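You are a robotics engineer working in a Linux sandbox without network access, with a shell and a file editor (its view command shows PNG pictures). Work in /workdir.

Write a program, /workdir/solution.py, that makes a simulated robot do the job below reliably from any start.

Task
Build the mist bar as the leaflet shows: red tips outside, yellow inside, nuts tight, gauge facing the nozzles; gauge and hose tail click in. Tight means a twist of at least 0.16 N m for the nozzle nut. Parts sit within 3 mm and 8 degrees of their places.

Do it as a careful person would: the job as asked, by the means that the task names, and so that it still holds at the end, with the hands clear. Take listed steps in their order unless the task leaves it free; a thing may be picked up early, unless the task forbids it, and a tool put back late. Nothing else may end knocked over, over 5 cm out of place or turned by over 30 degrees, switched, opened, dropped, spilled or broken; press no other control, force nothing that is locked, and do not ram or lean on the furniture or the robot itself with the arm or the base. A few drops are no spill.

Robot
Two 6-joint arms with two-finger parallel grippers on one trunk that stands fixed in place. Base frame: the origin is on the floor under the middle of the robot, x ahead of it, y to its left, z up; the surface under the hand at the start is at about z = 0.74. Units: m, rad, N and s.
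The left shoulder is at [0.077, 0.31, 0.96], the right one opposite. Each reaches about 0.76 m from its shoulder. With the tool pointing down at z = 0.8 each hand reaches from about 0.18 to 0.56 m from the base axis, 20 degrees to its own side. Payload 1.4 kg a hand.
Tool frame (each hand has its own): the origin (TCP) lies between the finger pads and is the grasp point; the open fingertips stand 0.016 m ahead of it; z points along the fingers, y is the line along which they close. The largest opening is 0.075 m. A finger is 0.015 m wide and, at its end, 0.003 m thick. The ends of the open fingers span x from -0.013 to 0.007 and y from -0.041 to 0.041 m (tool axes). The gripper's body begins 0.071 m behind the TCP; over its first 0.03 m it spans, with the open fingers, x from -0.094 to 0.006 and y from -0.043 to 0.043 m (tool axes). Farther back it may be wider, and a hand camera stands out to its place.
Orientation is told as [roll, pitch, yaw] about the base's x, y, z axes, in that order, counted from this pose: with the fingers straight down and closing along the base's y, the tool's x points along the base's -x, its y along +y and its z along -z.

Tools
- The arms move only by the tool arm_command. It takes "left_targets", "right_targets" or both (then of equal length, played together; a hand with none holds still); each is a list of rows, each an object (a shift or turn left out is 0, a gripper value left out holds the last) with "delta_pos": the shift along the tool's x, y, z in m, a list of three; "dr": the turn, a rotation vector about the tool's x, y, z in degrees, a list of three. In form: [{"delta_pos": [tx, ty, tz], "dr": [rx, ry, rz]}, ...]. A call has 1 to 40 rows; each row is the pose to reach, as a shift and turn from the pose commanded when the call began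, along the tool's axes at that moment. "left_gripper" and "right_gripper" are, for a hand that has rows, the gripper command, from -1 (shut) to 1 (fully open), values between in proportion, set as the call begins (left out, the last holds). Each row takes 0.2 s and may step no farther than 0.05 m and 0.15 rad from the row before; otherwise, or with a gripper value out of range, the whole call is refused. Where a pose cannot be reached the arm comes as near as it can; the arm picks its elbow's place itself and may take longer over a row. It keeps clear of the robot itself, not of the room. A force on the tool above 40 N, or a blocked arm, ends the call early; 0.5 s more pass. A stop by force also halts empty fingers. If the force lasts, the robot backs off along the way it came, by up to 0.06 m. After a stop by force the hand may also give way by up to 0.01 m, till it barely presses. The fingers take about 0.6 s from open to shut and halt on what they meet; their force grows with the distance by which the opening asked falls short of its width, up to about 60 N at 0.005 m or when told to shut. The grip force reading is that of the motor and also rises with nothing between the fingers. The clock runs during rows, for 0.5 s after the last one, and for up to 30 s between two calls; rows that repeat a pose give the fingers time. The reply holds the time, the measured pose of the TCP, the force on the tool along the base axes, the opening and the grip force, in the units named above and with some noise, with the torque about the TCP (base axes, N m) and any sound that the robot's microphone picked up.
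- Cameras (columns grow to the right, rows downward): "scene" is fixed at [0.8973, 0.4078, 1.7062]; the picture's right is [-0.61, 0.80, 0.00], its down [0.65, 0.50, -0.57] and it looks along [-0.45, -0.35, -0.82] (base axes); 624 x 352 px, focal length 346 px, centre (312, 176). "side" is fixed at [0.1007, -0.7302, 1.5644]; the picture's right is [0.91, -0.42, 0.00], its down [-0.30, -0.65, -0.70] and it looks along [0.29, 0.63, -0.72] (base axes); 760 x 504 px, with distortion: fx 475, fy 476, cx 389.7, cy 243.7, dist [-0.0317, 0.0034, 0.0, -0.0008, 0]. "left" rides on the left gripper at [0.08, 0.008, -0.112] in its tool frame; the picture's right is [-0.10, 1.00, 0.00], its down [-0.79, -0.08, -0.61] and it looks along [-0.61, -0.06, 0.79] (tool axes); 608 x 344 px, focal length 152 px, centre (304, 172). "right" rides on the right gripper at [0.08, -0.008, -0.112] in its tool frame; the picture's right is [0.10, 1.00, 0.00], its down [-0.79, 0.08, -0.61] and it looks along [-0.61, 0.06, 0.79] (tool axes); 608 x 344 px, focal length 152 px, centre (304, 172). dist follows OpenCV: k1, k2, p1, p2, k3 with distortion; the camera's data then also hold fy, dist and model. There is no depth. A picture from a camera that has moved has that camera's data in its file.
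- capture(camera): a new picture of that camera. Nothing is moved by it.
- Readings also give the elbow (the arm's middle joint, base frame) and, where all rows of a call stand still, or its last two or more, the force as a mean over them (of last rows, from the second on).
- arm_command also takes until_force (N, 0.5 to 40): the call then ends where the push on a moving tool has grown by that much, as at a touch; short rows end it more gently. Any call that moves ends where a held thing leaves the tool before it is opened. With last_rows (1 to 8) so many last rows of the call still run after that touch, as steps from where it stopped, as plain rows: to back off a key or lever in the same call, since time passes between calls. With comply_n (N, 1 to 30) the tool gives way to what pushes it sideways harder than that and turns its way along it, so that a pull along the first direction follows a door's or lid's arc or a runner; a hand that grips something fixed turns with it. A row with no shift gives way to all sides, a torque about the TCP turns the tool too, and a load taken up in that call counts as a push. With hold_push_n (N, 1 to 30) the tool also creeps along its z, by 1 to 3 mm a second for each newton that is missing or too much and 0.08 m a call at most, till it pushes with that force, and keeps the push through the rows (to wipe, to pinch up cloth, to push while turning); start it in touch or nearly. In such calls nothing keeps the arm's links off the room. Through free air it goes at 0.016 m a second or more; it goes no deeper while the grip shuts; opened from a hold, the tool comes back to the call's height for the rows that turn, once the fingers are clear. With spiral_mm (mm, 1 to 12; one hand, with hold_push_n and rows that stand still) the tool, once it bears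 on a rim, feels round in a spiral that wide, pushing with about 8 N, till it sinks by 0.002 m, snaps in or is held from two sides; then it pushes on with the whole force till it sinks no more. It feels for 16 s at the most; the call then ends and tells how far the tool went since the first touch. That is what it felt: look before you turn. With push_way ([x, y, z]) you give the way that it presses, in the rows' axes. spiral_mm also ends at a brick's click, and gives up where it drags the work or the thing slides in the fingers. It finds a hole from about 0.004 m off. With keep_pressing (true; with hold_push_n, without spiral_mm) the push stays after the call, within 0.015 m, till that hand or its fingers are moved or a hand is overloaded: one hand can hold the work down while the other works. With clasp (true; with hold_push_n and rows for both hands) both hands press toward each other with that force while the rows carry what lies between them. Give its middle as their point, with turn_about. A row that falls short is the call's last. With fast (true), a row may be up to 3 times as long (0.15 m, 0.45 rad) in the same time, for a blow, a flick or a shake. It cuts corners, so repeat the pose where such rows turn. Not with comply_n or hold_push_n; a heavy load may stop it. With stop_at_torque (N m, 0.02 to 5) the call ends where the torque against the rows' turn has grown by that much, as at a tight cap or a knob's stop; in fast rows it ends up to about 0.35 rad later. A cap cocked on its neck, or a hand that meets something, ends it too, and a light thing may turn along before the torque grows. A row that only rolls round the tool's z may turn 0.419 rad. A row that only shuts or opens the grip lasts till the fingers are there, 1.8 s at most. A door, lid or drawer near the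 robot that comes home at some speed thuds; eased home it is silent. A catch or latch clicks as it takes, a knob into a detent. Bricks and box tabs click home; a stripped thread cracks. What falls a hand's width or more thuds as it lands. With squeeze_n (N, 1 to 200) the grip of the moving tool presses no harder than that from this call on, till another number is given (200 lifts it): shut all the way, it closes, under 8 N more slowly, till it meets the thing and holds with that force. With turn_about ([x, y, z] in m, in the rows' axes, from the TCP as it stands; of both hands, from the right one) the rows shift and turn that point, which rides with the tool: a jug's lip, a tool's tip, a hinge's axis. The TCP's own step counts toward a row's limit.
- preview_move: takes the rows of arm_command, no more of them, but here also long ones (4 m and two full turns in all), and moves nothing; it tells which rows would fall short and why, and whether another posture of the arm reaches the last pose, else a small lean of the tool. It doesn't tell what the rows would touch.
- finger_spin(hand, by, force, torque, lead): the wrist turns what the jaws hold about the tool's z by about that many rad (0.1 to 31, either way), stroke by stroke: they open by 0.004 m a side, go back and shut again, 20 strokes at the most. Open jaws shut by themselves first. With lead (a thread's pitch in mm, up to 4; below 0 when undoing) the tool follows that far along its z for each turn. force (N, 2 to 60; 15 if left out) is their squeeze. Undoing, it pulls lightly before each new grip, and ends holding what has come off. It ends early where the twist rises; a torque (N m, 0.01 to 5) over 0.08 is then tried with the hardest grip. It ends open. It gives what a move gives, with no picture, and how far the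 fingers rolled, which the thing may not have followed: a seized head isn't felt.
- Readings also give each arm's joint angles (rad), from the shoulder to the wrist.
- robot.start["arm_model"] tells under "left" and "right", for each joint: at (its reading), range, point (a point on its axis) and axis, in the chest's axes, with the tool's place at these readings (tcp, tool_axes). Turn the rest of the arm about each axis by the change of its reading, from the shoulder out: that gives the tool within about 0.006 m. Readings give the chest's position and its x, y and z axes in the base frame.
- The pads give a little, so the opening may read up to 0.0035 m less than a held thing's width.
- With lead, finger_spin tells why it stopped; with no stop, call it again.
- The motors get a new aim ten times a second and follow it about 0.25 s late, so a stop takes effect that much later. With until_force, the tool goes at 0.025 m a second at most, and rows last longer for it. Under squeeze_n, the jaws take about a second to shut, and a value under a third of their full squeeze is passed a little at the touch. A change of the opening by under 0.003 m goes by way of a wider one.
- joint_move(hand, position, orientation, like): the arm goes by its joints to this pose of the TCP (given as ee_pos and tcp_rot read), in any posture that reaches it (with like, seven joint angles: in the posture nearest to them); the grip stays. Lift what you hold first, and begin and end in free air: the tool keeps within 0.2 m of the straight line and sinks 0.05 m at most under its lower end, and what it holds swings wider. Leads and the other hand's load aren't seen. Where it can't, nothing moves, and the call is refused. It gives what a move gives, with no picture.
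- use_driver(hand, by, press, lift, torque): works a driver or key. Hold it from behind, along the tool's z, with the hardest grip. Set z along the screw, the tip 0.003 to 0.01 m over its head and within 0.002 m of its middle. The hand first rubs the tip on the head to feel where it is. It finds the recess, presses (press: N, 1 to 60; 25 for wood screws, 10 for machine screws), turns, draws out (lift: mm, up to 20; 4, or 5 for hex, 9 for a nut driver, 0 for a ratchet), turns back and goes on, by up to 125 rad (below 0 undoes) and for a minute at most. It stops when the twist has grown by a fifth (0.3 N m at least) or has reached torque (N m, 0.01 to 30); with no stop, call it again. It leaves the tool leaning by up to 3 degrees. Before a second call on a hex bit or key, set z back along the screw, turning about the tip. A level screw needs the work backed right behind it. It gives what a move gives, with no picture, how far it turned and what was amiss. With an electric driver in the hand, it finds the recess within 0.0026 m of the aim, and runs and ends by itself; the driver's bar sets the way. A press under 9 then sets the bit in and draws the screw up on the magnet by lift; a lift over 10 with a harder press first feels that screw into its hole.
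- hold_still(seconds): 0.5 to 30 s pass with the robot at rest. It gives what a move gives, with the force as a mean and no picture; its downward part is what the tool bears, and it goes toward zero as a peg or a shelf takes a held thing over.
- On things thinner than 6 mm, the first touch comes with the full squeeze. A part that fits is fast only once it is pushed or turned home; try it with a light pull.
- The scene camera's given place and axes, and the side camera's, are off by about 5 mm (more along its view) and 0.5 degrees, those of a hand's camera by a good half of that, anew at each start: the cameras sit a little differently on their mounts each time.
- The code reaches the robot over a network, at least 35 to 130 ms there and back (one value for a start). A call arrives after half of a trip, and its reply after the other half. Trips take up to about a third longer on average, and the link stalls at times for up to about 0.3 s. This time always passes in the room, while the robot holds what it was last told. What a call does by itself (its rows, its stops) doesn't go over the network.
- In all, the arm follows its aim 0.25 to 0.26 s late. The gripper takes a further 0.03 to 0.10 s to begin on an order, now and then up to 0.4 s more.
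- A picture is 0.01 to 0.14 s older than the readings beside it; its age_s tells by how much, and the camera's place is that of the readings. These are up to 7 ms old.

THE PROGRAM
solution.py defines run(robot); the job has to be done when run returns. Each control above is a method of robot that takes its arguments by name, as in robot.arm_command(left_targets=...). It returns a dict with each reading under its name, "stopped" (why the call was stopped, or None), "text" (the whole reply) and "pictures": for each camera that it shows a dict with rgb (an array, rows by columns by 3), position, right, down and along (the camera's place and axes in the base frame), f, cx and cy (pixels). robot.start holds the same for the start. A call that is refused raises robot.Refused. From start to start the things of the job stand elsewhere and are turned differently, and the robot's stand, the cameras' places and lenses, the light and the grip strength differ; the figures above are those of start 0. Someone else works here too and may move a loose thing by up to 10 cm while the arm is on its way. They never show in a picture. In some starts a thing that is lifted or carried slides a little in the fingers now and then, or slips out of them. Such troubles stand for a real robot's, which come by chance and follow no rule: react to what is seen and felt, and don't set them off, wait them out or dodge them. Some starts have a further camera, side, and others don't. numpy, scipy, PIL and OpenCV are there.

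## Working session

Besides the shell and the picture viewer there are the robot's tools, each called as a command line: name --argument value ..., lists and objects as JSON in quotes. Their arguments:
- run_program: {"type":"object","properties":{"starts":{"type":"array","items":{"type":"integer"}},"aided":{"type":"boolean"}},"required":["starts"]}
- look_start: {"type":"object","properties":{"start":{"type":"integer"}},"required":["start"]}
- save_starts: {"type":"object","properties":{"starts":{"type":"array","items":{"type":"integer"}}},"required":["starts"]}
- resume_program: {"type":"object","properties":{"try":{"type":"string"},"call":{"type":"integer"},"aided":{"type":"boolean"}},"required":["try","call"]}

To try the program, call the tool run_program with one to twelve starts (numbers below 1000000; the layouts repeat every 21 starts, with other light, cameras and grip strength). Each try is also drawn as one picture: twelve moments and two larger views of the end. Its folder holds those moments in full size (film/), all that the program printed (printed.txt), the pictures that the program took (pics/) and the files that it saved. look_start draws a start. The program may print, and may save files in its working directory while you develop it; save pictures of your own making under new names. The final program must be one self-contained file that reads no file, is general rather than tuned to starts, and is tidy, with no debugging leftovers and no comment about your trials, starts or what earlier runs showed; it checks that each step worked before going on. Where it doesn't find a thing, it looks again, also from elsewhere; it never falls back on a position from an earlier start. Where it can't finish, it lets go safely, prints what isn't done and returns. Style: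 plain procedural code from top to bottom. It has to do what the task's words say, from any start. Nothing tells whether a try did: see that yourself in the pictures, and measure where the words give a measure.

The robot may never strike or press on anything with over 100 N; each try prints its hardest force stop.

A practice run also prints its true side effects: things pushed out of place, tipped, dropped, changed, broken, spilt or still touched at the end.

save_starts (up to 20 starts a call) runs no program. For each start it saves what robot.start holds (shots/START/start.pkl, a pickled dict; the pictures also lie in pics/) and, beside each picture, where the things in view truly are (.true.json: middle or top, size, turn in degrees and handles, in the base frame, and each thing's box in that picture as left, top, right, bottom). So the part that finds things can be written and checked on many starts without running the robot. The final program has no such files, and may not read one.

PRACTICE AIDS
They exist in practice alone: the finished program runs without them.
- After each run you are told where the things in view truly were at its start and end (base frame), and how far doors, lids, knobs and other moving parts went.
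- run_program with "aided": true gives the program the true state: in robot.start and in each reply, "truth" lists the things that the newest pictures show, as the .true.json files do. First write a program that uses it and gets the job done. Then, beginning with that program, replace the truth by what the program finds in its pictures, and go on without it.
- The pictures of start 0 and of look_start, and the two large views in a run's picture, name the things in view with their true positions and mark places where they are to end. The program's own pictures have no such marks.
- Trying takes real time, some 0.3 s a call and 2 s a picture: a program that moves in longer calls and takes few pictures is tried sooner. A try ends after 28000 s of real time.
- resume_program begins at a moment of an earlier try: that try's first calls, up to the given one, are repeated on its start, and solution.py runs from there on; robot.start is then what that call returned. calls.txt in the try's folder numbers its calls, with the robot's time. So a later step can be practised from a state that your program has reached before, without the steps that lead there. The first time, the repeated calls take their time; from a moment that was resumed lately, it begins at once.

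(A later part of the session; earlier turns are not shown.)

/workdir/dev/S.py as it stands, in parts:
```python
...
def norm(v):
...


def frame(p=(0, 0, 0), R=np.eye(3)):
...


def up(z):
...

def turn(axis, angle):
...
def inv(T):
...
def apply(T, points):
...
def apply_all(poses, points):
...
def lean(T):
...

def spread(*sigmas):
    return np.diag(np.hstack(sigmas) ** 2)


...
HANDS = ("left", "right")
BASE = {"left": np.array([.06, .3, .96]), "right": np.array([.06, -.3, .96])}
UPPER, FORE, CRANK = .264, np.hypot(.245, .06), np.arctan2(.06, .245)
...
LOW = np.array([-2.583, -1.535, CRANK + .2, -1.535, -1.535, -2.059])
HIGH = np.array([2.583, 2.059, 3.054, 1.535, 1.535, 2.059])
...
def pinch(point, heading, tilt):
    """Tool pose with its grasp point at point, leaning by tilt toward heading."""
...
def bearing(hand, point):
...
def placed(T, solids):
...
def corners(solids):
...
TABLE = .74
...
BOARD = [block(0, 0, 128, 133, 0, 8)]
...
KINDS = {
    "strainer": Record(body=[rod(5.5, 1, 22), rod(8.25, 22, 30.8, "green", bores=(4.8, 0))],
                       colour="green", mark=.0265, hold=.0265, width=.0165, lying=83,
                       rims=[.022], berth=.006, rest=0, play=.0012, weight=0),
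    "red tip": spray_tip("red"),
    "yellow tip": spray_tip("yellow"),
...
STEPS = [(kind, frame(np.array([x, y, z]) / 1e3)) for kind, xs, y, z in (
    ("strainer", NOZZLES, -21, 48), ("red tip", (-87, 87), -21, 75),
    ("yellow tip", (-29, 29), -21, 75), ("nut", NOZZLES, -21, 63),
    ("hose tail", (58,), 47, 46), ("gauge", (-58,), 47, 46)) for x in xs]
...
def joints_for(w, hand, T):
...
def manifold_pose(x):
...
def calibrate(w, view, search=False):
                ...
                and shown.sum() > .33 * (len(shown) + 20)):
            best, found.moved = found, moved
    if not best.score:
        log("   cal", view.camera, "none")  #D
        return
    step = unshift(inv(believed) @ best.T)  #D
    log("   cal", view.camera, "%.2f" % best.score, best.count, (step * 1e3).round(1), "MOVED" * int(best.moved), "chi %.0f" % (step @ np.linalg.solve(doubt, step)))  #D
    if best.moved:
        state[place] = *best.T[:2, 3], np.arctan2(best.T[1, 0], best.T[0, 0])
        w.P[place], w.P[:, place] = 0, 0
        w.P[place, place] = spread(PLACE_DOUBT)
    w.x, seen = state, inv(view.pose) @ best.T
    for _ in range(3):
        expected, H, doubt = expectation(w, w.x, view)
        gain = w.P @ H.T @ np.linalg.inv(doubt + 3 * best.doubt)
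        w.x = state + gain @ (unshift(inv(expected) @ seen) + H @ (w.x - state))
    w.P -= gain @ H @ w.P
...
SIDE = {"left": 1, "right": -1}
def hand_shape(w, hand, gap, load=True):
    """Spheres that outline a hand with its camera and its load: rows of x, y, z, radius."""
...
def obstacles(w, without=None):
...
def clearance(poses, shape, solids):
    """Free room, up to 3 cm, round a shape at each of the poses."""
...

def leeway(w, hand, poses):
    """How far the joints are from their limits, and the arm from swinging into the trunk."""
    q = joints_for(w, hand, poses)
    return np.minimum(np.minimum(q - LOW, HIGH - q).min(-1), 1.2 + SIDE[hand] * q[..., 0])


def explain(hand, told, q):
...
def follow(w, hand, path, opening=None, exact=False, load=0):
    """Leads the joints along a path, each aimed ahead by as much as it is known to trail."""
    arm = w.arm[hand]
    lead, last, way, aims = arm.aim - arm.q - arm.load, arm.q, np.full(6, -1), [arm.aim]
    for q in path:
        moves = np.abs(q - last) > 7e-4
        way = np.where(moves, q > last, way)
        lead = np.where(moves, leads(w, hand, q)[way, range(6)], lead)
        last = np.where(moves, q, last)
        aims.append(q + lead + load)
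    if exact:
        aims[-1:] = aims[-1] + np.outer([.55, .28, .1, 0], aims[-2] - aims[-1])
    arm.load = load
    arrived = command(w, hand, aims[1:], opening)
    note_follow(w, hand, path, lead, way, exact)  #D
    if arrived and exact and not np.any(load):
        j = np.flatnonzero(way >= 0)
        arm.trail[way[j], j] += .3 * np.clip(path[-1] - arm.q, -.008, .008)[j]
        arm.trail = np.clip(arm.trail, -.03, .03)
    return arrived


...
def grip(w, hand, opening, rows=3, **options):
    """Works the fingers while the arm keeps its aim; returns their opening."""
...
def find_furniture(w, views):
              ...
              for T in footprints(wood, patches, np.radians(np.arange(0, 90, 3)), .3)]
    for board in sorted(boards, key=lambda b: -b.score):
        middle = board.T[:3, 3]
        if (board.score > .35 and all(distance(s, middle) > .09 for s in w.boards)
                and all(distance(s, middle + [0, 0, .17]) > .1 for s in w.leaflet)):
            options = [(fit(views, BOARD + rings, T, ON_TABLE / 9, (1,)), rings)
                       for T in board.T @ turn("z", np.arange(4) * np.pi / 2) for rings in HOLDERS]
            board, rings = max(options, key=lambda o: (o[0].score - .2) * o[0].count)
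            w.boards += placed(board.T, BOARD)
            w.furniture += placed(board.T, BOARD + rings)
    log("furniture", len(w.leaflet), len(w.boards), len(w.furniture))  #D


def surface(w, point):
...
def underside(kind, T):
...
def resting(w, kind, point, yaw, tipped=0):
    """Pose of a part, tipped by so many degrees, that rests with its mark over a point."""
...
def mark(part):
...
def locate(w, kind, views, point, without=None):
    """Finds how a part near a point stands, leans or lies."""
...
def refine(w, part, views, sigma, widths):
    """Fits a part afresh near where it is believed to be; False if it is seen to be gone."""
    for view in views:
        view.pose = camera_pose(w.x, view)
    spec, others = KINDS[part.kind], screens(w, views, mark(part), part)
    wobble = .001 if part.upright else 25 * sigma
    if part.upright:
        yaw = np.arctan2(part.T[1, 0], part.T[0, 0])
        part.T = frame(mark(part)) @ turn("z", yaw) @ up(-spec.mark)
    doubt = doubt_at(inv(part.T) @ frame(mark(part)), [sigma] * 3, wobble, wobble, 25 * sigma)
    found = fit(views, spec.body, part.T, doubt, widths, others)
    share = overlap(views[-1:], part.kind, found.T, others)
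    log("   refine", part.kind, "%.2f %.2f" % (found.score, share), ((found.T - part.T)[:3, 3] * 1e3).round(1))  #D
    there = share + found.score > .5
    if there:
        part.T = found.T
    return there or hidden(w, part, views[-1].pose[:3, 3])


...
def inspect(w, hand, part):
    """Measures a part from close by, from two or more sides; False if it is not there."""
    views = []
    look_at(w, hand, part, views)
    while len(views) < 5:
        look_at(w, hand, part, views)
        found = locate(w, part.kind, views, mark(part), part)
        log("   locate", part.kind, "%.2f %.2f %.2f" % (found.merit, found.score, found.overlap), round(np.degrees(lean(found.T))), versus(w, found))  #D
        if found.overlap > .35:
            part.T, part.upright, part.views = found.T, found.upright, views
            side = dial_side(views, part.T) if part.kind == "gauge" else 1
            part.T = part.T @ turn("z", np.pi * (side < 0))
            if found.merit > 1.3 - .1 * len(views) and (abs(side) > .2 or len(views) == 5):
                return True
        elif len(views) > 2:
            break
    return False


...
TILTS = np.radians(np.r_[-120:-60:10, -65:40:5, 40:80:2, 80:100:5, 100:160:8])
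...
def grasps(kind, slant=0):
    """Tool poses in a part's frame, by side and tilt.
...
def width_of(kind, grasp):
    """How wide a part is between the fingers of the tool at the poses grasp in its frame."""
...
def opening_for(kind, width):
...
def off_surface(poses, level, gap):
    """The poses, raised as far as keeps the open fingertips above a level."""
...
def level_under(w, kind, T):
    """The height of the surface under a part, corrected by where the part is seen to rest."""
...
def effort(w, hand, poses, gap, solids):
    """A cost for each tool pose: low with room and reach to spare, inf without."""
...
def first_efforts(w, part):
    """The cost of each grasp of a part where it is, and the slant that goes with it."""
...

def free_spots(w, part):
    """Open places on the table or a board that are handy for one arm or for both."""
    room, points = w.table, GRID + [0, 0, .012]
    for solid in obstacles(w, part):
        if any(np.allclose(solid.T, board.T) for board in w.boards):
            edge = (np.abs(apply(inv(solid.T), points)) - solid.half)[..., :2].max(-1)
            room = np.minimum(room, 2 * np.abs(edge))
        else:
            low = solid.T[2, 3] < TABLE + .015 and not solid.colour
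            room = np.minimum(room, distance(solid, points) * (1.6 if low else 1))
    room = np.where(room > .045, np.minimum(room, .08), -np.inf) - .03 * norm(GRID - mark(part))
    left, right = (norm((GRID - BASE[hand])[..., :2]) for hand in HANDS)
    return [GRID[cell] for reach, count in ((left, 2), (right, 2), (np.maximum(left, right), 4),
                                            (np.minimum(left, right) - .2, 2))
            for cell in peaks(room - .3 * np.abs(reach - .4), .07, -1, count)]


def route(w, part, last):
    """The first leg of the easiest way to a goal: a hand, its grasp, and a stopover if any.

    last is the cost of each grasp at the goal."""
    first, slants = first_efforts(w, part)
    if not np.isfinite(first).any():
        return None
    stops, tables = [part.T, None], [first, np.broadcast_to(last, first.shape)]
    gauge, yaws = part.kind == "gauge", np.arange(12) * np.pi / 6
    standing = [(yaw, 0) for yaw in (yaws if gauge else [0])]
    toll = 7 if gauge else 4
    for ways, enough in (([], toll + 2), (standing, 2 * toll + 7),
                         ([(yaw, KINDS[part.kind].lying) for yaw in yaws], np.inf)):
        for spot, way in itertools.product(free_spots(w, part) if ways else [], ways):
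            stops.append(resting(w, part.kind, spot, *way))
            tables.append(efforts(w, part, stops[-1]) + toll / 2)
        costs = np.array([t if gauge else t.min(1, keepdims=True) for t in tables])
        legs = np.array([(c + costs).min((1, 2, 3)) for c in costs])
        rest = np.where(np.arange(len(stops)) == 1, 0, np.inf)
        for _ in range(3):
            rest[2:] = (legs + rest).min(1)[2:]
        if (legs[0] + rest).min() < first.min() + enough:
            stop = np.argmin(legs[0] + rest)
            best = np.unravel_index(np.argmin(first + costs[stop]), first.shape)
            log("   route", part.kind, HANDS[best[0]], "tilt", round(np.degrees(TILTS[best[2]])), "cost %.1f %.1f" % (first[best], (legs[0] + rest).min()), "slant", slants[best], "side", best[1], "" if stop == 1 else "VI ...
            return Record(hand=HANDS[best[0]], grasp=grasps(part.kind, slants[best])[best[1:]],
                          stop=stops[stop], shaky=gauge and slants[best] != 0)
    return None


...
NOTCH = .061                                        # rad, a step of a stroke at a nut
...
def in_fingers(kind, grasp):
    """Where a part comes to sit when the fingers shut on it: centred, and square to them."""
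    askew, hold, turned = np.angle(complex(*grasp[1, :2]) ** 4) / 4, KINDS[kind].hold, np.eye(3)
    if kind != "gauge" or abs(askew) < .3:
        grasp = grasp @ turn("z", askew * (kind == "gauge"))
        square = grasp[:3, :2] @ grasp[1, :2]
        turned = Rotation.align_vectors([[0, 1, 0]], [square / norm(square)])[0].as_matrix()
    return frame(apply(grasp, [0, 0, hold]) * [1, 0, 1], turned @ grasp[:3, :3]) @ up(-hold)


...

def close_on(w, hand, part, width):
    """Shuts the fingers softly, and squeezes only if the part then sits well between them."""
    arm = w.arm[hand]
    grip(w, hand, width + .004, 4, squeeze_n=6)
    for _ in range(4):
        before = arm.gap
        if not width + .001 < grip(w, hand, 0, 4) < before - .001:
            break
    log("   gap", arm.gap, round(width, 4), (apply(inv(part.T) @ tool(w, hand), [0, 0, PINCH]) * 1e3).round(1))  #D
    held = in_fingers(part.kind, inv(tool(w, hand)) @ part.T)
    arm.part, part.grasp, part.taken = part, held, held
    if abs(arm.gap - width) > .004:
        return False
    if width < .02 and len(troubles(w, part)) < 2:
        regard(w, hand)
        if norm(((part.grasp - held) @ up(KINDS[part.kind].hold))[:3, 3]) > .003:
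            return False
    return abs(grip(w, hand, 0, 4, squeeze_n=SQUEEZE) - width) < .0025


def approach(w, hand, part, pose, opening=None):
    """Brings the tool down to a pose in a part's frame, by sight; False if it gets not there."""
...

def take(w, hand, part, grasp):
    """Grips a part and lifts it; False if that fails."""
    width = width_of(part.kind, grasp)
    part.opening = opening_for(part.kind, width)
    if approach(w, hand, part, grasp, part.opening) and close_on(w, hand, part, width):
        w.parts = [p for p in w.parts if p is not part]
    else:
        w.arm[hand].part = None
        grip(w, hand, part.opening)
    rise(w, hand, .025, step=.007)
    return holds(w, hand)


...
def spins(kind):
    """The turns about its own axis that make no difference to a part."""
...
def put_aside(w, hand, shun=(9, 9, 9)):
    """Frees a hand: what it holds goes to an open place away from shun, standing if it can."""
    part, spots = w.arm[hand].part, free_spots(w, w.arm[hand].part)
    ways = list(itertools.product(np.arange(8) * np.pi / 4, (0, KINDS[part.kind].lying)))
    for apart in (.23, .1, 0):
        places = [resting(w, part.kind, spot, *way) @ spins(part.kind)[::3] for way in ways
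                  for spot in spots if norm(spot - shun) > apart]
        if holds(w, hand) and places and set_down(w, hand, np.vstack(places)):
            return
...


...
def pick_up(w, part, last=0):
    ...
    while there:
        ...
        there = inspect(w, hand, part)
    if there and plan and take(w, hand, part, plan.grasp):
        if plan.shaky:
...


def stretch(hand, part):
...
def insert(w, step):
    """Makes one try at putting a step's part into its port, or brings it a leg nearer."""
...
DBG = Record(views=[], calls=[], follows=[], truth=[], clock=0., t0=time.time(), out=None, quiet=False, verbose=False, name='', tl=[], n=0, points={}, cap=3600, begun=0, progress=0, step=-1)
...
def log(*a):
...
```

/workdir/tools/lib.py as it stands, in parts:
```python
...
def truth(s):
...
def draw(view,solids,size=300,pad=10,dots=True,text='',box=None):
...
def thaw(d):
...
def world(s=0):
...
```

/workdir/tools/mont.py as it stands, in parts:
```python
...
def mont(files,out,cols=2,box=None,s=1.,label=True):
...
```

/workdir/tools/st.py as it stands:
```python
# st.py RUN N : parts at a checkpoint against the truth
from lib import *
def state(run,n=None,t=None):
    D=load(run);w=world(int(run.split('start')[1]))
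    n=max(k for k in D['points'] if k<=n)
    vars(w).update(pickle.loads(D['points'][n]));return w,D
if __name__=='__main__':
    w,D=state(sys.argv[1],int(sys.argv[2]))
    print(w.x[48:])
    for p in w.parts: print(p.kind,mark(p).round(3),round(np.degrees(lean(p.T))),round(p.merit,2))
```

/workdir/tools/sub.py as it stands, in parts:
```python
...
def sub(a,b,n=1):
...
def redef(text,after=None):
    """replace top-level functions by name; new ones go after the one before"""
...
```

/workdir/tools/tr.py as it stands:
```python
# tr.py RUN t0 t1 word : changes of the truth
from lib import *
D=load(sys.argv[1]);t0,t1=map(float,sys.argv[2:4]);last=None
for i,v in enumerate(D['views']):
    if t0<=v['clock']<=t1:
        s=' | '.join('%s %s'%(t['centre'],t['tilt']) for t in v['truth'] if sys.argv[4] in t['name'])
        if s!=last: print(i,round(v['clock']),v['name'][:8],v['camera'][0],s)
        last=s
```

```bash
cd /workdir; cat > tools/stance.py <<'E'
import sys,glob,re; sys.path.insert(0,'/workdir/tools')
import numpy as np
n=0
for r in sorted(sum([glob.glob('/workdir/runs/%s_start*/out.txt'%a) for a in sys.argv[1:]],[])):
    for l in open(r):
        m=re.search(r'locate (.*?) (\S+) (\S+) (\S+) (\d+) err \[(.*)\] tilt (\d+)',l)
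        if m and float(m[4])>.35:
            n+=1
            if abs(int(m[5])-int(m[7]))>12: print(r.split('/')[-2],re.sub(' +',' ',l.strip()))
print(n)
E
python tools/stance.py 024 028 029 030; cat > /tmp/t.py <<'E'
import sys; sys.path.insert(0,'/workdir/tools')
from st import *
import builtins
ims=[]
for call,t,kind in ((588,1213,'nut'),(607,1250,'hose tail')):
    w,D=state('030_start53',call)
    i=int(np.argmin([abs(v['clock']-t) for v in D['views']])); V=[thaw(d) for d in D['views'][i-1:i+1]]
    part=min((p for p in w.parts if p.kind==kind),key=lambda p:norm(mark(p)[:2]-[.63,-.11]))
    def mx(*a,**k):
        if 'key' in k and hasattr(a[0][0],'merit'):
            R=sorted(a[0],key=lambda f:-f.merit)[:3]+a[0][:1]
            for f in R: print(kind,round(np.degrees(lean(f.T))),'%.2f %.2f %.2f'%(f.merit,f.score,f.overlap),underside(kind,f.T)-surface(w,f.T[:3,3]))
            for f in (R[0],R[-1]):
                for v in V: ims.append(draw(v,placed(f.T,KINDS[kind].body),260))
        return builtins.max(*a,**k)
    S.max=mx
    locate(w,kind,V,mark(part),part); print([v.q.round(2) for v in V])
mont(ims,'v/a.png',4)
E
python /tmp/t.py
```

```text
028_start40 968 locate nut 1.36 0.51 0.91 179 err [-0.3 -1.7 -1. ] tilt 0 yaw -42.0
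028_start58 812 locate yellow tip 1.07 0.43 0.68 97 err [-3.8 -2.7 0.6] tilt 0 yaw -35.0
028_start58 816 locate yellow tip 1.07 0.44 0.69 33 err [ 0.2 -1. -2.5] tilt 0 yaw -35.0
028_start58 842 locate yellow tip 1.09 0.46 0.69 180 err [-0.1 -1.1 -5.8] tilt 0 yaw -35.0
028_start58 846 locate yellow tip 0.94 0.43 0.56 179 err [ 0.4 -0.5 -7.4] tilt 0 yaw -35.0
028_start58 856 locate yellow tip 0.86 0.42 0.49 178 err [ 0. 0.1 -8.2] tilt 0 yaw -35.0
028_start58 860 locate yellow tip 0.97 0.46 0.57 178 err [-0. -0.2 -8. ] tilt 0 yaw -35.0
028_start58 874 locate yellow tip 1.23 0.52 0.74 101 err [ 0.3 -0.6 -1.6] tilt 0 yaw -35.0
028_start58 885 locate yellow tip 1.17 0.51 0.72 180 err [-0.2 -1.5 -6.4] tilt 0 yaw -35.0
028_start58 1010 locate yellow tip 1.15 0.51 0.71 35 err [-0.5 -0.1 -3.3] tilt 0 yaw -35.0
030_start53 1213 locate nut 1.30 0.52 0.82 92 err [ 6.4 -0.6 -4.9] tilt 0 yaw -7.0
030_start53 1250 locate hose tail 1.39 0.63 0.82 179 err [-2.3 -1.6 -9.1] tilt 0 yaw 52.0
030_start92 1221 locate nut 0.69 0.36 0.57 87 err [-8.4 29.5 18.3] tilt 0 yaw 45.0
547
nut 1 1.30 0.63 0.84 0.010670402165883996
nut 91 1.29 0.52 0.81 -8.213714596261301e-05
nut 88 1.22 0.47 0.83 0.004994874102583147
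nut 1 1.30 0.63 0.84 0.010670402165883996
[array([ 0.25,  1.26,  0.57,  0.72, -0.32, -0.37]), array([0.34, 1.26, 0.61, 0.7 , 0.31, 0.53])]
hose tail 179 1.39 0.63 0.82 -0.0010972495578555064
hose tail 1 1.37 0.73 0.80 0.010301228433659326
hose tail 29 1.13 0.45 0.80 0.006015082005087602
hose tail 1 1.37 0.73 0.80 0.010301228433659326
[array([0.42, 1.06, 0.93, 0.67, 0.44, 0.78]), array([ 0.3 ,  0.99,  1.06,  0.51, -0.33, -0.38])]
```

View /workdir/v/a.png

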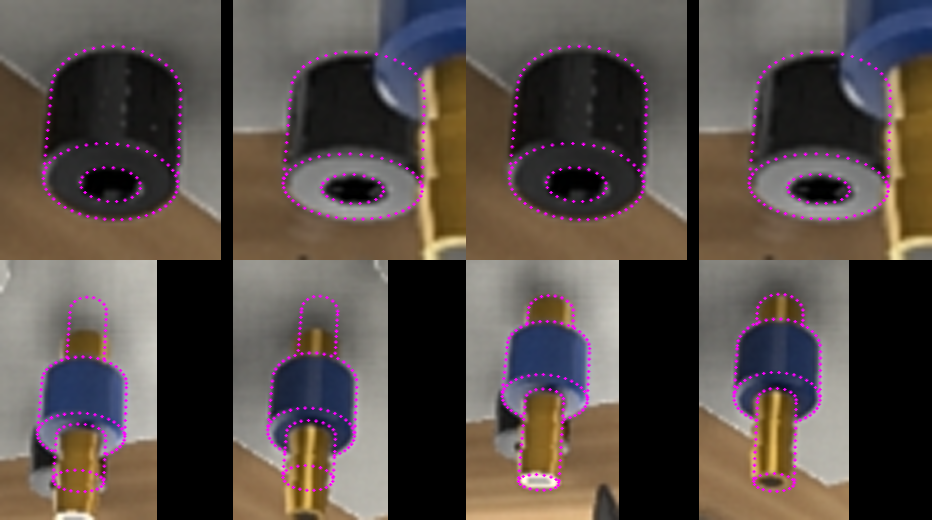

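```bash
cd /workdir; grep -h furniture runs/0{24,28,29,30}*/out.txt | awk '{print $3,$4,$5}' | sort | uniq -c; grep furniture runs/0{28,29,30}*/out.txt | grep -v "1 2 13"; cat > /tmp/t.py <<'E'
import sys; sys.path.insert(0,'/workdir/tools')
from st import *
for call in (112,588):
    w,D=state('030_start53',call)
    for b in w.boards: print(call,b.T[:3,3],np.degrees(np.arctan2(b.T[1,0],b.T[0,0])))
print({(t['name'],tuple(t['centre']),t['yaw']) for v in D['views'][:18] for t in v['truth'] if 'nozzle' not in t['name'] and 'tip' not in t['name']})
E
python /tmp/t.py; grep -n "furniture" runs/030_start53/out.txt
```

```text
    112 1 2 13
      2 1 3 23
112 [0.5192 0.4755 0.7448] -88.98855456589051
112 [ 0.5214 -0.1171  0.7463] -85.39873185639459
588 [ 0.5227 -0.1161  0.7472] -85.32081058367402
588 [0.5226 0.4761 0.7429] -89.32533353833698
{('hose tail', (0.597, -0.095, 0.776), 52.0), ('white parts board', (0.52, 0.475, 0.75), -89.0), ('pressure gauge', (0.402, 0.573, 0.787), -95.0), ('white fittings board', (0.525, -0.116, 0.749), -86.0), ('mist bar manifold', (0.517, 0.195, 0.775), -90.0)}
42:  84 furniture 1 2 13
58: 225 furniture 1 2 13
143: 403 furniture 1 2 13
787:1783 furniture 1 2 13
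```

```bash
cd /workdir; cat > /tmp/t.py <<'E'
import sys; sys.path.insert(0,'/workdir/tools')
from st import *
w,D=state('030_start56',913)
part=[p for p in w.parts if p.kind=='red tip'][0]
print(inv(manifold_pose(w.x))@part.T, [stretch(h,part) for h in HANDS])
c,s=first_efforts(w,part)
for i in np.argsort(c.ravel())[:6]:
    k=np.unravel_index(i,c.shape); print(k,c[k],s[k],np.degrees(TILTS[k[2]]))
ims=[]
for t in (1838,1844,1866,1877):
    i=int(np.argmin([abs(v['clock']-t) for v in D['views']])); v=thaw(D['views'][i])
    ims.append(draw(v,placed(part.T,KINDS['red tip'].body),350,pad=45,dots=False))
mont(ims,'v/a.png',4)
w,D=state('028_start58',400)
for b in w.boards: print(b.T[:3])
E
python /tmp/t.py; tools/g 028_start58 790 830 "." "nudge|refine|dial|twist|held|push" | head; python tools/tr.py 028_start58 700 900 yellow
```

```text
[[ 0.86   -0.1234 -0.4952  0.0968]
 [-0.5103 -0.1953 -0.8375  0.052 ]
 [ 0.0067  0.973  -0.2309  0.0206]
 [ 0.      0.      0.      1.    ]] [np.float64(0.551561630094501), np.float64(0.6305559031305712)]
(np.int64(1), np.int64(11), np.int64(0)) 22.293093593651662 0.35 -119.99999999999999
(np.int64(1), np.int64(35), np.int64(27)) inf 0.0 40.0
(np.int64(1), np.int64(35), np.int64(28)) inf 0.0 42.0
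(np.int64(1), np.int64(35), np.int64(29)) inf 0.0 44.0
(np.int64(1), np.int64(35), np.int64(30)) inf 0.0 46.0
(np.int64(1), np.int64(35), np.int64(31)) inf 0.0 48.00000000000001
[[-0.0145  0.9998 -0.0135  0.5219]
 [-0.9999 -0.0145 -0.0043 -0.3864]
 [-0.0045  0.0135  0.9999  0.7448]]
[[-0.008   0.9998 -0.0193  0.5042]
 [-0.9999 -0.0078  0.0065  0.1891]
 [ 0.0063  0.0194  0.9998  0.7449]]
 795 seated? 0.58 0.71 [1.5 2.1 -0.3 115. -70.3 -0.8] TRUE [0.4 0.4 -0.] tilt 0 yaw -35.0
 799 seated? 0.53 0.74 [0.6 1.8 -0.4 149.2 -59.1 -1.] TRUE [0.4 0.5 -0.] tilt 0 yaw -35.0
 803 seated? 0.53 0.77 [0.7 1.7 -0.4 146.2 -74.3 -0.6] TRUE [0.4 0.4 -0.] tilt 0 yaw -35.0
 803 NOT SEATED
 812 locate yellow tip 1.07 0.43 0.68 97 err [-3.8 -2.7 0.6] tilt 0 yaw -35.0
 816 locate yellow tip 1.07 0.44 0.69 33 err [0.2 -1. -2.5] tilt 0 yaw -35.0
 816 STEP 6 yellow tip call 391
 816 route yellow tip right tilt 42 cost 1.1 1.7 slant 0.0 
109 701 approach l [0.757, 0.126, 0.749] 0 | [0.337, 0.198, 0.749] 0
113 717 draw_nea l [0.734, 0.136, 0.749] 0 | [0.337, 0.198, 0.749] 0
114 724 look_fro l [0.728, 0.139, 0.749] 0 | [0.337, 0.198, 0.749] 0
122 770 regard l [0.728, 0.138, 0.749] 0 | [0.337, 0.198, 0.749] 0
123 773 regard l [0.721, 0.141, 0.753] 2 | [0.337, 0.198, 0.749] 0
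124 779 regard l [0.539, -0.136, 0.838] 0 | [0.337, 0.198, 0.749] 0
125 785 regard l [0.539, -0.135, 0.824] 0 | [0.337, 0.198, 0.749] 0
```

View /workdir/v/a.png

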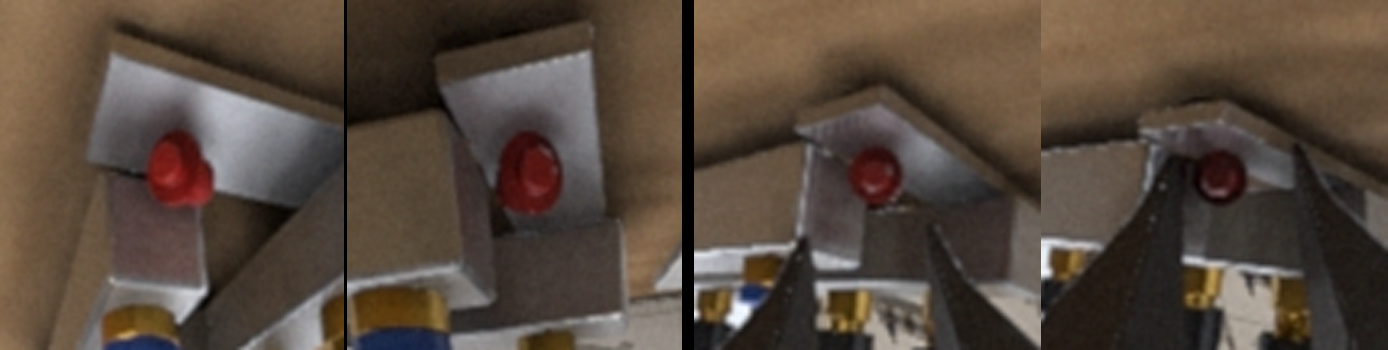

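```bash
cd /workdir; cp -r src /tmp/src_030; cat tools/sub.py; cat > /tmp/e.py <<'E'
import sys; sys.path.insert(0,'/workdir/tools')
from sub import *
sub('''            w.boards += placed(board.T, BOARD)
            w.furniture += placed(board.T, BOARD + rings)
''','''            flat = frame([*board.T[:2, 3], TABLE]) @ turn("z", yaw_of(board.T))
            w.boards += placed(flat, BOARD)
            w.furniture += placed(flat, BOARD + rings)
''',1)
sub('''def spread(*sigmas):''','''def yaw_of(T):
    return np.arctan2(T[1, 0], T[0, 0])


def spread(*sigmas):''',1)
sub('np.arctan2(best.T[1, 0], best.T[0, 0])','yaw_of(best.T)',1)
sub('''        yaw = np.arctan2(part.T[1, 0], part.T[0, 0])
        part.T = frame(mark(part)) @ turn("z", yaw) @ up(-spec.mark)''','''        part.T = frame(mark(part)) @ turn("z", yaw_of(part.T)) @ up(-spec.mark)''',1)
redef('''def leeway(w, hand, poses):
    """How far the arm is from its joints' limits, from full stretch and from the trunk."""
    q = joints_for(w, hand, poses)
    unstretched = ((q[..., 2] - CRANK) ** 2 - (LOW[2] - CRANK) ** 2) / 2
    return np.min([(q - LOW).min(-1), (HIGH - q).min(-1), unstretched, 1.2 + SIDE[hand] * q[..., 0]], 0)
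''')
redef('''def paced(start, path):
    """The path, with rows added near its ends where the arm would otherwise jerk."""
    q = np.array([start, *path])
    gone = np.cumsum([0, *np.abs(np.diff(q[:, :3], axis=0)).max(1)])
    speeding, slowing = 11.5 * np.sqrt(np.minimum([gone, gone[-1] - gone], gone[-1] / 2))
    return [row for a, b, count in zip(q, q[1:], np.diff(speeding - slowing))
            for row in np.linspace(a, b, max(round(count), 1) + 1)[1:]]
''','leads')
sub('''    for q in path:
        moves =''','''    for q in paced(arm.q, path):
        moves =''',1)
sub('''            part.T, part.upright, part.views = found.T, found.upright, views
''','''            sure = found.merit > 1.3 - .1 * len(views) and abs(lean(found.T) - lean(part.T)) < .5
            part.T, part.upright, part.views = found.T, found.upright, views
''',1)
sub('''            if found.merit > 1.3 - .1 * len(views) and (abs(side) > .2 or len(views) == 5):''',
'''            if sure and abs(side) > .2 or len(views) == 5 and found.merit > .8:''',1)
redef('''def rough_grasp(w, part, limit):
    """A plan to take a part from any side at all, if there is one that costs less than limit."""
    body, solids = corners(placed(part.T, KINDS[part.kind].body)), obstacles(w, part)
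    middle = apply(part.T, [0, 0, .054]) if part.kind == "gauge" else (body.min(0) + body.max(0)) / 2
    heading, tilt, ahead = (axis.ravel() for axis in np.meshgrid(
        np.arange(-1.6, 1.61, .1), np.arange(-.3, 1.21, .1), (-.004, 0, .004)))
    plan, level = None, level_under(w, part.kind, part.T)
    for hand in HANDS:
        poses = pinch(middle, bearing(hand, middle) + heading, tilt) @ frame(np.outer(ahead, [1, 0, 0]))
        widths = 2 * np.abs(apply_all(inv(poses), body)[..., 1]).max(1)
        gaps = (widths + .016).round(2)
        for gap in np.unique(gaps[gaps < .075]):
            some = np.flatnonzero(gaps == gap)
            cost = (effort(w, hand, off_surface(poses[some], level, gap), gap, solids)
                    + 100 * widths[some] + 200 * np.abs(ahead[some]))
            if cost.min() < limit:
                limit, best = cost.min(), some[cost.argmin()]
                log("   ROUGH", part.kind, hand, round(limit, 1), heading[best].round(1), tilt[best].round(1), ahead[best], widths[best].round(3))  #D
                plan = Record(hand=hand, grasp=inv(part.T) @ poses[best], width=widths[best], shaky=True)
    return plan
''','free_spots')
sub('''    if not np.isfinite(first).any():
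        return None
''','''    rough = rough_grasp(w, part, first.min() - 8) if first.min() > 10 else None
    if rough or not np.isfinite(first).any():
        return rough
''',1)
sub('''            return Record(hand=HANDS[best[0]], grasp=grasps(part.kind, slants[best])[best[1:]],
                          stop=stops[stop], shaky=gauge and slants[best] != 0)
    return None
''','''            grasp = grasps(part.kind, slants[best])[best[1:]]
            return Record(hand=HANDS[best[0]], grasp=grasp, width=width_of(part.kind, grasp),
                          stop=stops[stop], shaky=gauge and slants[best] != 0)
    return rough_grasp(w, part, np.inf)
''',1)
sub('''    if kind != "gauge" or abs(askew) < .3:''','''    if np.abs(grasp[1, :2]).max() > .95 if kind == "gauge" else abs(grasp[1, 2]) < .7:''',1)
sub('''def close_on(w, hand, part, width):
    """Shuts the fingers softly, and squeezes only if the part then sits well between them."""
    arm = w.arm[hand]
''','''def close_on(w, hand, part, plan):
    """Shuts the fingers softly, and squeezes only if the part then sits well between them."""
    arm, width = w.arm[hand], plan.width
''',1)
sub('''    if abs(arm.gap - width) > .004:
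        return False
''','''    if plan.shaky and part.kind != "gauge":
        return grip(w, hand, 0, 4, squeeze_n=10) > .006
    if abs(arm.gap - width) > .004:
        return False
''',1)
sub('''def take(w, hand, part, grasp):
    """Grips a part and lifts it; False if that fails."""
    width = width_of(part.kind, grasp)
    part.opening = opening_for(part.kind, width)
    if approach(w, hand, part, grasp, part.opening) and close_on(w, hand, part, width):''','''def take(w, hand, part, plan):
    """Grips a part and lifts it; False if that fails."""
    part.opening = opening_for(part.kind, plan.width)
    if approach(w, hand, part, plan.grasp, part.opening) and close_on(w, hand, part, plan):''',1)
sub('take(w, hand, part, plan.grasp)','take(w, hand, part, plan)',1)
sub('''    for apart in (.23, .1, 0):
        places = [resting(w, part.kind, spot, *way) @ spins(part.kind)[::3] for way in ways
                  for spot in spots if norm(spot - shun) > apart]
        if holds''','''    choices = [[resting(w, part.kind, spot, *way) @ spins(part.kind)[::3] for way in ways
                for spot in spots if norm(spot - shun) > apart] for apart in (.23, .1, 0)]
    anyhow = [pinch(spot, bearing(hand, spot), .3) @ part.grasp for spot in spots]
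    choices.append([up([surface(w, T[:3, 3]) - underside(part.kind, T)]) @ T for T in anyhow])
    for places in choices:
        if holds''',1)
E
python /tmp/e.py; python tools/build.py; cat tools/cover.py
```

```text
import glob,re
def sub(a,b,n=1):
    F=[f for f in glob.glob('/workdir/src/*.py') if a in open(f).read()]
    if not(len(F)==1 and open(F[0]).read().count(a)==n): print('SUB FAILED',F,a[:100]);return
    s=open(F[0]).read();open(F[0],'w').write(s.replace(a,b))
def _pat(name): return re.compile(r'^def %s\(.*?(?=\n\n\n\S|\n*\Z)'%name,re.S|re.M)
def redef(text,after=None):
    """replace top-level functions by name; new ones go after the one before"""
    for body in re.split(r'\n(?=def )','\n'+text.strip('\n'))[1:]:
        name=re.match(r'def (\w+)',body)[1];body=body.rstrip('\n')
        for n in (name,after):
            F=[f for f in sorted(glob.glob('/workdir/src/*.py')) if _pat(n).search(open(f).read())]
            if F:
                s=open(F[0]).read();open(F[0],'w').write(_pat(n).sub(lambda m:body if n==name else m[0]+'\n\n\n'+body,s,1));break
        else: print('REDEF FAILED',name)
        after=name
def drop(name):
    for f in glob.glob('/workdir/src/*.py'):
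        s=open(f).read();m=_pat(name).search(s)
        if m: open(f,'w').write(s[:m.start()]+s[m.end():].lstrip('\n'))
from st import *
w,D=state('028_start39',346);w.parts=[];w.furniture=[];w.boards=[];w.x[48:50]=.5,-.3;w.troubles=[];w.busy='left'
for kind in ('strainer','red tip','hose tail','gauge'):
  print(kind,np.arange(0,360,30))
  for r in (.2,.3,.5,.56,.6,.64,.68,.7):
    print(r,' '.join('%4.1f'%first_efforts(w,Record(kind=kind,T=resting(w,kind,[.06+r*np.cos(.2),.3+r*np.sin(.2)],.2+np.radians(a+90),KINDS[kind].lying)))[0][0].min() for a in range(0,360,30)))
for run in ['026_start8','026_start29','026_start50']:
  D=load(run);w,D=state(run,sorted(D['points'])[0]);g=[p for p in w.parts if p.kind=='gauge'][0]
  for r in (.74,.745,.75,.755):
    g.T=frame([.06+r*np.cos(-.17),.3+r*np.sin(-.17),.751])@turn('z',np.radians(120));print(r,end='');route(w,g,0) or print()
```

```bash
cd /workdir; cat > /tmp/t.py <<'E'
import sys; sys.path.insert(0,'/workdir/tools')
from st import *
DBG.quiet=True
def ws(w, seat, room, slack):
    point, best = apply(manifold_pose(w.x) @ seat, [0, 0, .016]), (-np.inf, '-', [],0)
    solids = [s for s in obstacles(w) if norm((s.T[:3, 3] - point)[:2]) > .002]
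    for hand, tilt in itertools.product(HANDS, np.radians(np.arange(10, 71, 2.5))):
        poses = pinch(point, bearing(hand, point) - NOTCH * np.arange(-20, 21), tilt) @ up(.004)
        good = (leeway(w, hand, up([[0],[.035]])@poses).min(0) > slack)
        if good.any(): good&=clearance(poses,hand_shape(w,hand,.044),solids)>room
        for usable, group in itertools.groupby(range(len(poses)), good.__getitem__):
            arc = poses[list(group)]
            worth = len(arc) / 2 - 7 * abs(tilt - .35) - norm(point - BASE[hand])
            if usable and len(arc) > 4 and worth > best[0]:
                best = worth, hand, arc, round(np.degrees(tilt))
    return '%s%2d/%2d'%(best[1][0],len(best[2]),best[3])
for s in range(21):
    w=world(s); m=[t for t in truth(s) if 'manif' in t['name']][0]
    w.x[48:]=*m['centre'][:2],np.radians(m['yaw']); w.fitted={i:(k,T@up(KINDS[k].rest)) for i,(k,T) in enumerate(STEPS[:12])}
    print('%2d'%s,m['centre'][:2],'%4d'%m['yaw'],' | '.join(' '.join(ws(w,T,*p) for k,T in STEPS[8:12]) for p in ((.005,.06),(.007,.1),(.009,.12))))
E
time python /tmp/t.py
```

```text
 0 [0.515, -0.003]  -89 l41/20 l41/20 r41/20 r41/20 | l41/20 l41/20 r41/20 r41/20 | l41/12 l22/22 r21/20 r41/12
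 1 [0.534, 0.052]  -93 l41/20 l41/20 l41/30 r41/22 | l41/20 l41/20 l41/32 r41/28 | l41/12 l25/12 l17/25 r33/25
 2 [0.521, -0.004]  -87 l41/20 l41/20 r41/20 r41/20 | l41/20 l41/25 r41/22 r41/20 | l41/12 l20/20 r19/20 r41/12
 3 [0.518, 0.088]  -90 l41/20 l41/20 l41/20 l41/30 | l41/20 l41/20 l41/20 l41/32 | l41/12 l41/12 l41/12 r33/32
 4 [0.593, -0.021]  -95 l33/38 l25/38 r33/38 r41/38 | l27/35 l15/32 r27/32 r37/32 | l25/38 l 7/38 r 9/30 r31/38
 5 [0.582, 0.082]  -94 l41/25 l41/35 l37/38 r33/45 | l41/28 l37/30 l31/32 r31/42 | l27/30 l12/28 l 9/28 r30/45
 6 [0.518, -0.011]  -88 l41/20 l41/22 r41/20 r41/20 | l41/20 l41/25 r41/20 r41/20 | l41/12 l21/25 r21/20 r41/12
 7 [0.505, -0.068] -128 l35/38 r41/22 r41/20 r41/20 | l29/32 r41/28 r41/20 r41/20 | r21/40 r30/22 r41/12 r41/20
 8 [0.495, 0.048] -138 l41/20 l41/20 l41/20 l41/20 | l41/25 l41/20 l41/20 l41/20 | l20/25 l41/12 l41/12 r41/20
 9 [0.395, -0.21]   87 r41/20 r41/20 r41/20 r41/20 | r41/20 r41/20 r41/20 r41/20 | r41/12 r41/12 r41/12 r41/12
10 [0.581, 0.036]  -89 l41/30 l37/38 l29/38 r35/38 | l41/32 l33/32 l21/32 r29/32 | l29/30 l11/28 l 8/38 r28/40
11 [0.517, 0.195]  -90 l41/20 l41/20 l41/20 l41/20 | l41/20 l41/20 l41/20 l41/20 | l41/12 l41/12 l41/12 l41/12
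12 [0.589, -0.008]    6 r41/20 r33/38 r18/48 r 7/53 | r41/22 r25/32 r16/48 r 7/53 | r41/25 r20/32 r15/48 - 0/ 0
13 [0.543, 0.195]   81 l41/28 l41/20 l41/20 l41/20 | l41/32 l41/25 l41/22 l41/25 | r33/70 l13/25 l11/20 l22/28
14 [0.625, -0.002]  101 r25/70 r11/50 r10/58 l30/50 | r22/60 r 9/50 r 9/58 l29/53 | r20/58 r 7/50 r 8/58 l28/53
15 [0.581, 0.016]  -88 l41/32 l35/38 r31/38 r37/38 | l39/32 l29/32 r23/32 r33/32 | l30/35 l10/30 r 7/35 r29/40
16 [0.519, -0.106]   89 r41/20 r41/20 r41/30 r35/35 | r41/20 r41/20 r41/32 r31/32 | r41/12 r19/18 r17/28 l29/45
17 [0.463, -0.219]  161 r41/20 r41/20 r41/20 r41/20 | r41/20 r41/20 r41/20 r41/20 | r41/12 r41/12 r41/12 r41/12
18 [0.528, 0.125]   89 l37/38 l41/30 l41/20 l41/20 | l33/32 l41/32 l41/20 l41/20 | r29/48 l16/28 l17/22 l41/12
19 [0.524, 0.103]  -91 l41/20 l41/20 l41/20 l41/25 | l41/20 l41/20 l41/20 l41/30 | l41/12 l41/12 l41/12 r33/35
20 [0.517, 0.138]   87 l41/35 l41/20 l41/20 l41/20 | l39/32 l41/22 l41/20 l41/20 | r30/45 l18/22 l41/12 l41/12
real	2m42.319s
user	2m23.924s
sys	0m0.435s
```

```bash
cd /workdir; for r in runs/0{24,28,29}_start{12,33,54,14,35}; do [ -f $r/out.txt ] && echo $r $(grep stroke $r/out.txt | awk '{print substr($3,1,1) $4 "/" $5}' | uniq -c | tr -s ' \n' ' '); done; cat > /tmp/t.py <<'E'
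import sys; sys.path.insert(0,'/workdir/tools')
from st import *
DBG.quiet=True
for s,step in ((12,11),(14,10)):
    w=world(s); m=[t for t in truth(s) if 'manif' in t['name']][0]
    w.x[48:]=*m['centre'][:2],np.radians(m['yaw']); w.fitted={i:(k,T@up(KINDS[k].rest)) for i,(k,T) in enumerate(STEPS[:12])}
    seat=STEPS[step][1]
    point= apply(manifold_pose(w.x) @ seat, [0, 0, .016])
    solids = [s for s in obstacles(w) if norm((s.T[:3, 3] - point)[:2]) > .002]
    for hand in HANDS:
      print(s,hand,norm((point-BASE[hand])[:2]))
      for tilt in range(40,76,5):
        poses = pinch(point, bearing(hand, point) - NOTCH * np.arange(-16, 17), np.radians(tilt)) @ up(.004)
        l=leeway(w, hand, up([[0],[.035]])@poses).min(0); sh=hand_shape(w,hand,.044)
        c=clearance(poses,sh[:-1],solids); cam=clearance(poses,sh[-1:],solids)
        print(tilt,''.join('   .' if a<.015 else '%3d%s'%(round(min(b,k)*1e3),'c' if k<b else '*' if a<.06 else ' ') for a,b,k in zip(l,c,cam)))
E
python /tmp/t.py
```

```text
runs/028_start54 2 r41/20 3 r39/45 3 r31/55 10 r13/55
runs/029_start33
12 left 0.6955878245146278
40    .   .   .   .   .   .   .   .   .   .   .   .   .   .   .   .   .   .   .   .   .   .   .   .   .   .   .   .   .   .   .   .   .
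45    .   .   .   .   .   .   .   .   .   .   .   .   .   .   .   .   .   .   .   .   .   .   .   .   .   .   .   .   .   .   .   .   .
50    .   .   .   .   .   .   .   .   .   .   .   .   .   .   .   .   .   .   .   .   .   .   .   .   .   .   .   .   .   .   .   .   .
55    .   .   .   .   .   .   .   .   .   .   .  4c  3c  3c  3c  6c  6   3   1  -1* -2* -2*   .   .   .   .   .   .   .   .   .   .   .
60    .   .   .   .   .   .   .   . -5*  0   0c -8c-11c-11c-10c -5c  2   1  -1  -2  -3  -4  -4  -3  -1*   .   .   .   .   .   .   .   .
65    .   .   .   .   .   . -9c -9  -9  -5  -3c-10c-19c-22c-16c -8c -6c -1  -3  -4  -4  -4  -4  -3  -1   1   3*   .   .   .   .   .   .
70    .   .   .   .-20c-22c-22c-22c-13c -5  -6c-15c-22c-22c-22c-20c-12c -5  -5  -6  -5  -5  -5  -3  -1   1   3   6   9*   .   .   .   .
75    .   .   .-12c-21c-30c-31c-22c-13c -7  -5c-14c-22c-31c-29c-22c-14c -9  -9  -9  -9  -9  -5  -3  -1   1   3   6   8   9*   .   .   .
12 right 0.6783017333125835
40    .   .   .   .   .   .   .   .   .   .   .   .   .   .   .   .   .   .   .   .   .   .   .   .   .   .   .   .   .   .   .   .   .
45    .   .   .   .   .   .   .   .   .   .   .   .   .   .   .   .   .   .   .   .   .   .   .   .   .   .   .   .   .   .   .   .   .
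50    .   .   .   .   .   .   .   .   .   .   .   .  8*  9*  9   9  10  10  12   5c -3c   .   .   .   .   .   .   .   .   .   .   .   .
55    .   .   .   .   .   .   .   . -2*  0   2   4   6   6   6   6   6   7   5   0  -4c-11c-14c-12c -6c   .   .   .   .   .   .   .   .
60    .   .   .   .   . -3* -4  -4  -3  -1  -1   2   2   2   2   2   2   3   4  -2  -6 -11c-14c-12c -6c  2c  2  -4c   .   .   .   .   .
65    .   .   .   . -2  -3  -4  -4  -4  -4  -2  -1  -1  -1  -1  -1  -1  -1   0  -6  -9  -9 -10c -9  -8c -4c -1  -6c-15c   .   .   .   .
70    .   .   .  0  -2  -3  -5  -5  -5  -6  -5  -5  -5  -5  -5  -5  -4  -2   0  -7 -15c-22c-22c-22c-18c -9c -3 -10c-19c-22c   .   .   .
75    .   .  3   0  -2  -4  -6  -9  -9  -9  -9  -8  -6  -7  -7  -6  -5  -5  -5  -9 -16c-25c-33c-27c-18c-10c -5  -9c-18c-26c-33c   .   .
14 left 0.6396388037338716
40    .   .   .   .   .   .   .   .   .   .   .   .  5*  5*  5*  5*  5*  5*  5*  6*  7*   .   .   .   .   .   .   .   .   .   .   .   .
45    .   .   .   .   .   .   . 11* 10   9   7   5   4   3   2   2   2   2   3   4   5   7   9  11  12  13*   .   .   .   .   .   .   .
50    .   .   .   . 10* 11  12  11  10   9   7   5   3   1   0   0   0   0   0   1   3   5   7   9   9   9  10  10  11*   .   .   .   .
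55    .   .   . 10  10  11  12  11  10   9   7   5   2   0  -2  -2  -2  -2  -2  -1   1   4   6   6   6   6   6   6   8   9    .   .   .
60    .  7*  9  10  10  12  12  11  10   9   8   5   3   0  -2  -3  -4  -4  -3  -1  -1   1   2   2   2   2   2   3   4   6   8  11*   .
65   4*  7   9  10  11  12  13  11  10   9   8   5   3   0  -2  -3  -4  -4  -4  -4  -3  -1  -1  -1  -1  -1  -1  -1   1   4   6   7   7*
70   4   7   9  10  11  12  13  11  10   9   8   6   3   1  -2  -3  -5  -5  -5  -6  -5  -5  -5  -5  -5  -5  -4  -2   0   0   1   4   4 
75   4   7   9   9c  9c  9c  9c  9c  9c  9   8   6   3   1  -2  -3  -5  -9  -9  -9  -9  -9  -6  -7  -7  -6  -5  -5  -5  -4   0   3   3 
14 right 0.6676127709305492
40    .   .   .   .   .   .   .   .   .   .   .   .   .   .   .   .   .   .   .   .   .   .   .   .   .   .   .   .   .   .   .   .   .
45    .   .   .   .   .   .   .   .   .   .   .   .   .   .   .   .   .   .   .   .   .   .   .   .   .   .   .   .   .   .   .   .   .
50    .   .   .   .   .   .   .   .   .  0*  0   0   0   0   1   2   4   7   9  10  11  12  11  10*   .   .   .   .   .   .   .   .   .
55    .   .   .   .   .   .  4*  2  -1  -2  -2  -2  -2  -2   0   2   5   7   9  10  11  12  11  10  10   9   6*   .   .   .   .   .   .
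60    .   .   .   .  2*  2   2  -1  -1  -3  -4  -4  -3  -2   0   2   5   8   9  10  11  12  12  11  10   9   7   4   2*   .   .   .   .
65    .   .   . -1  -1  -1  -1  -3  -4  -4  -4  -4  -3  -2   0   3   5   8   9  10  11  12  12  11  10   9   7   4   2   0    .   .   .
70    .   . -5  -5  -5  -5  -5  -5  -6  -5  -5  -5  -3  -2   0   3   5   8   9  10  11  13  12  11  10   9   7   5   2   0  -2    .   .
75    . -5  -6  -7  -7  -6  -9  -9  -9  -9  -9  -6  -3  -2   0   3   6   8   9   9c  9c  9c  9c  9c  9c  9   7   5   2   0  -2  -4    .
```

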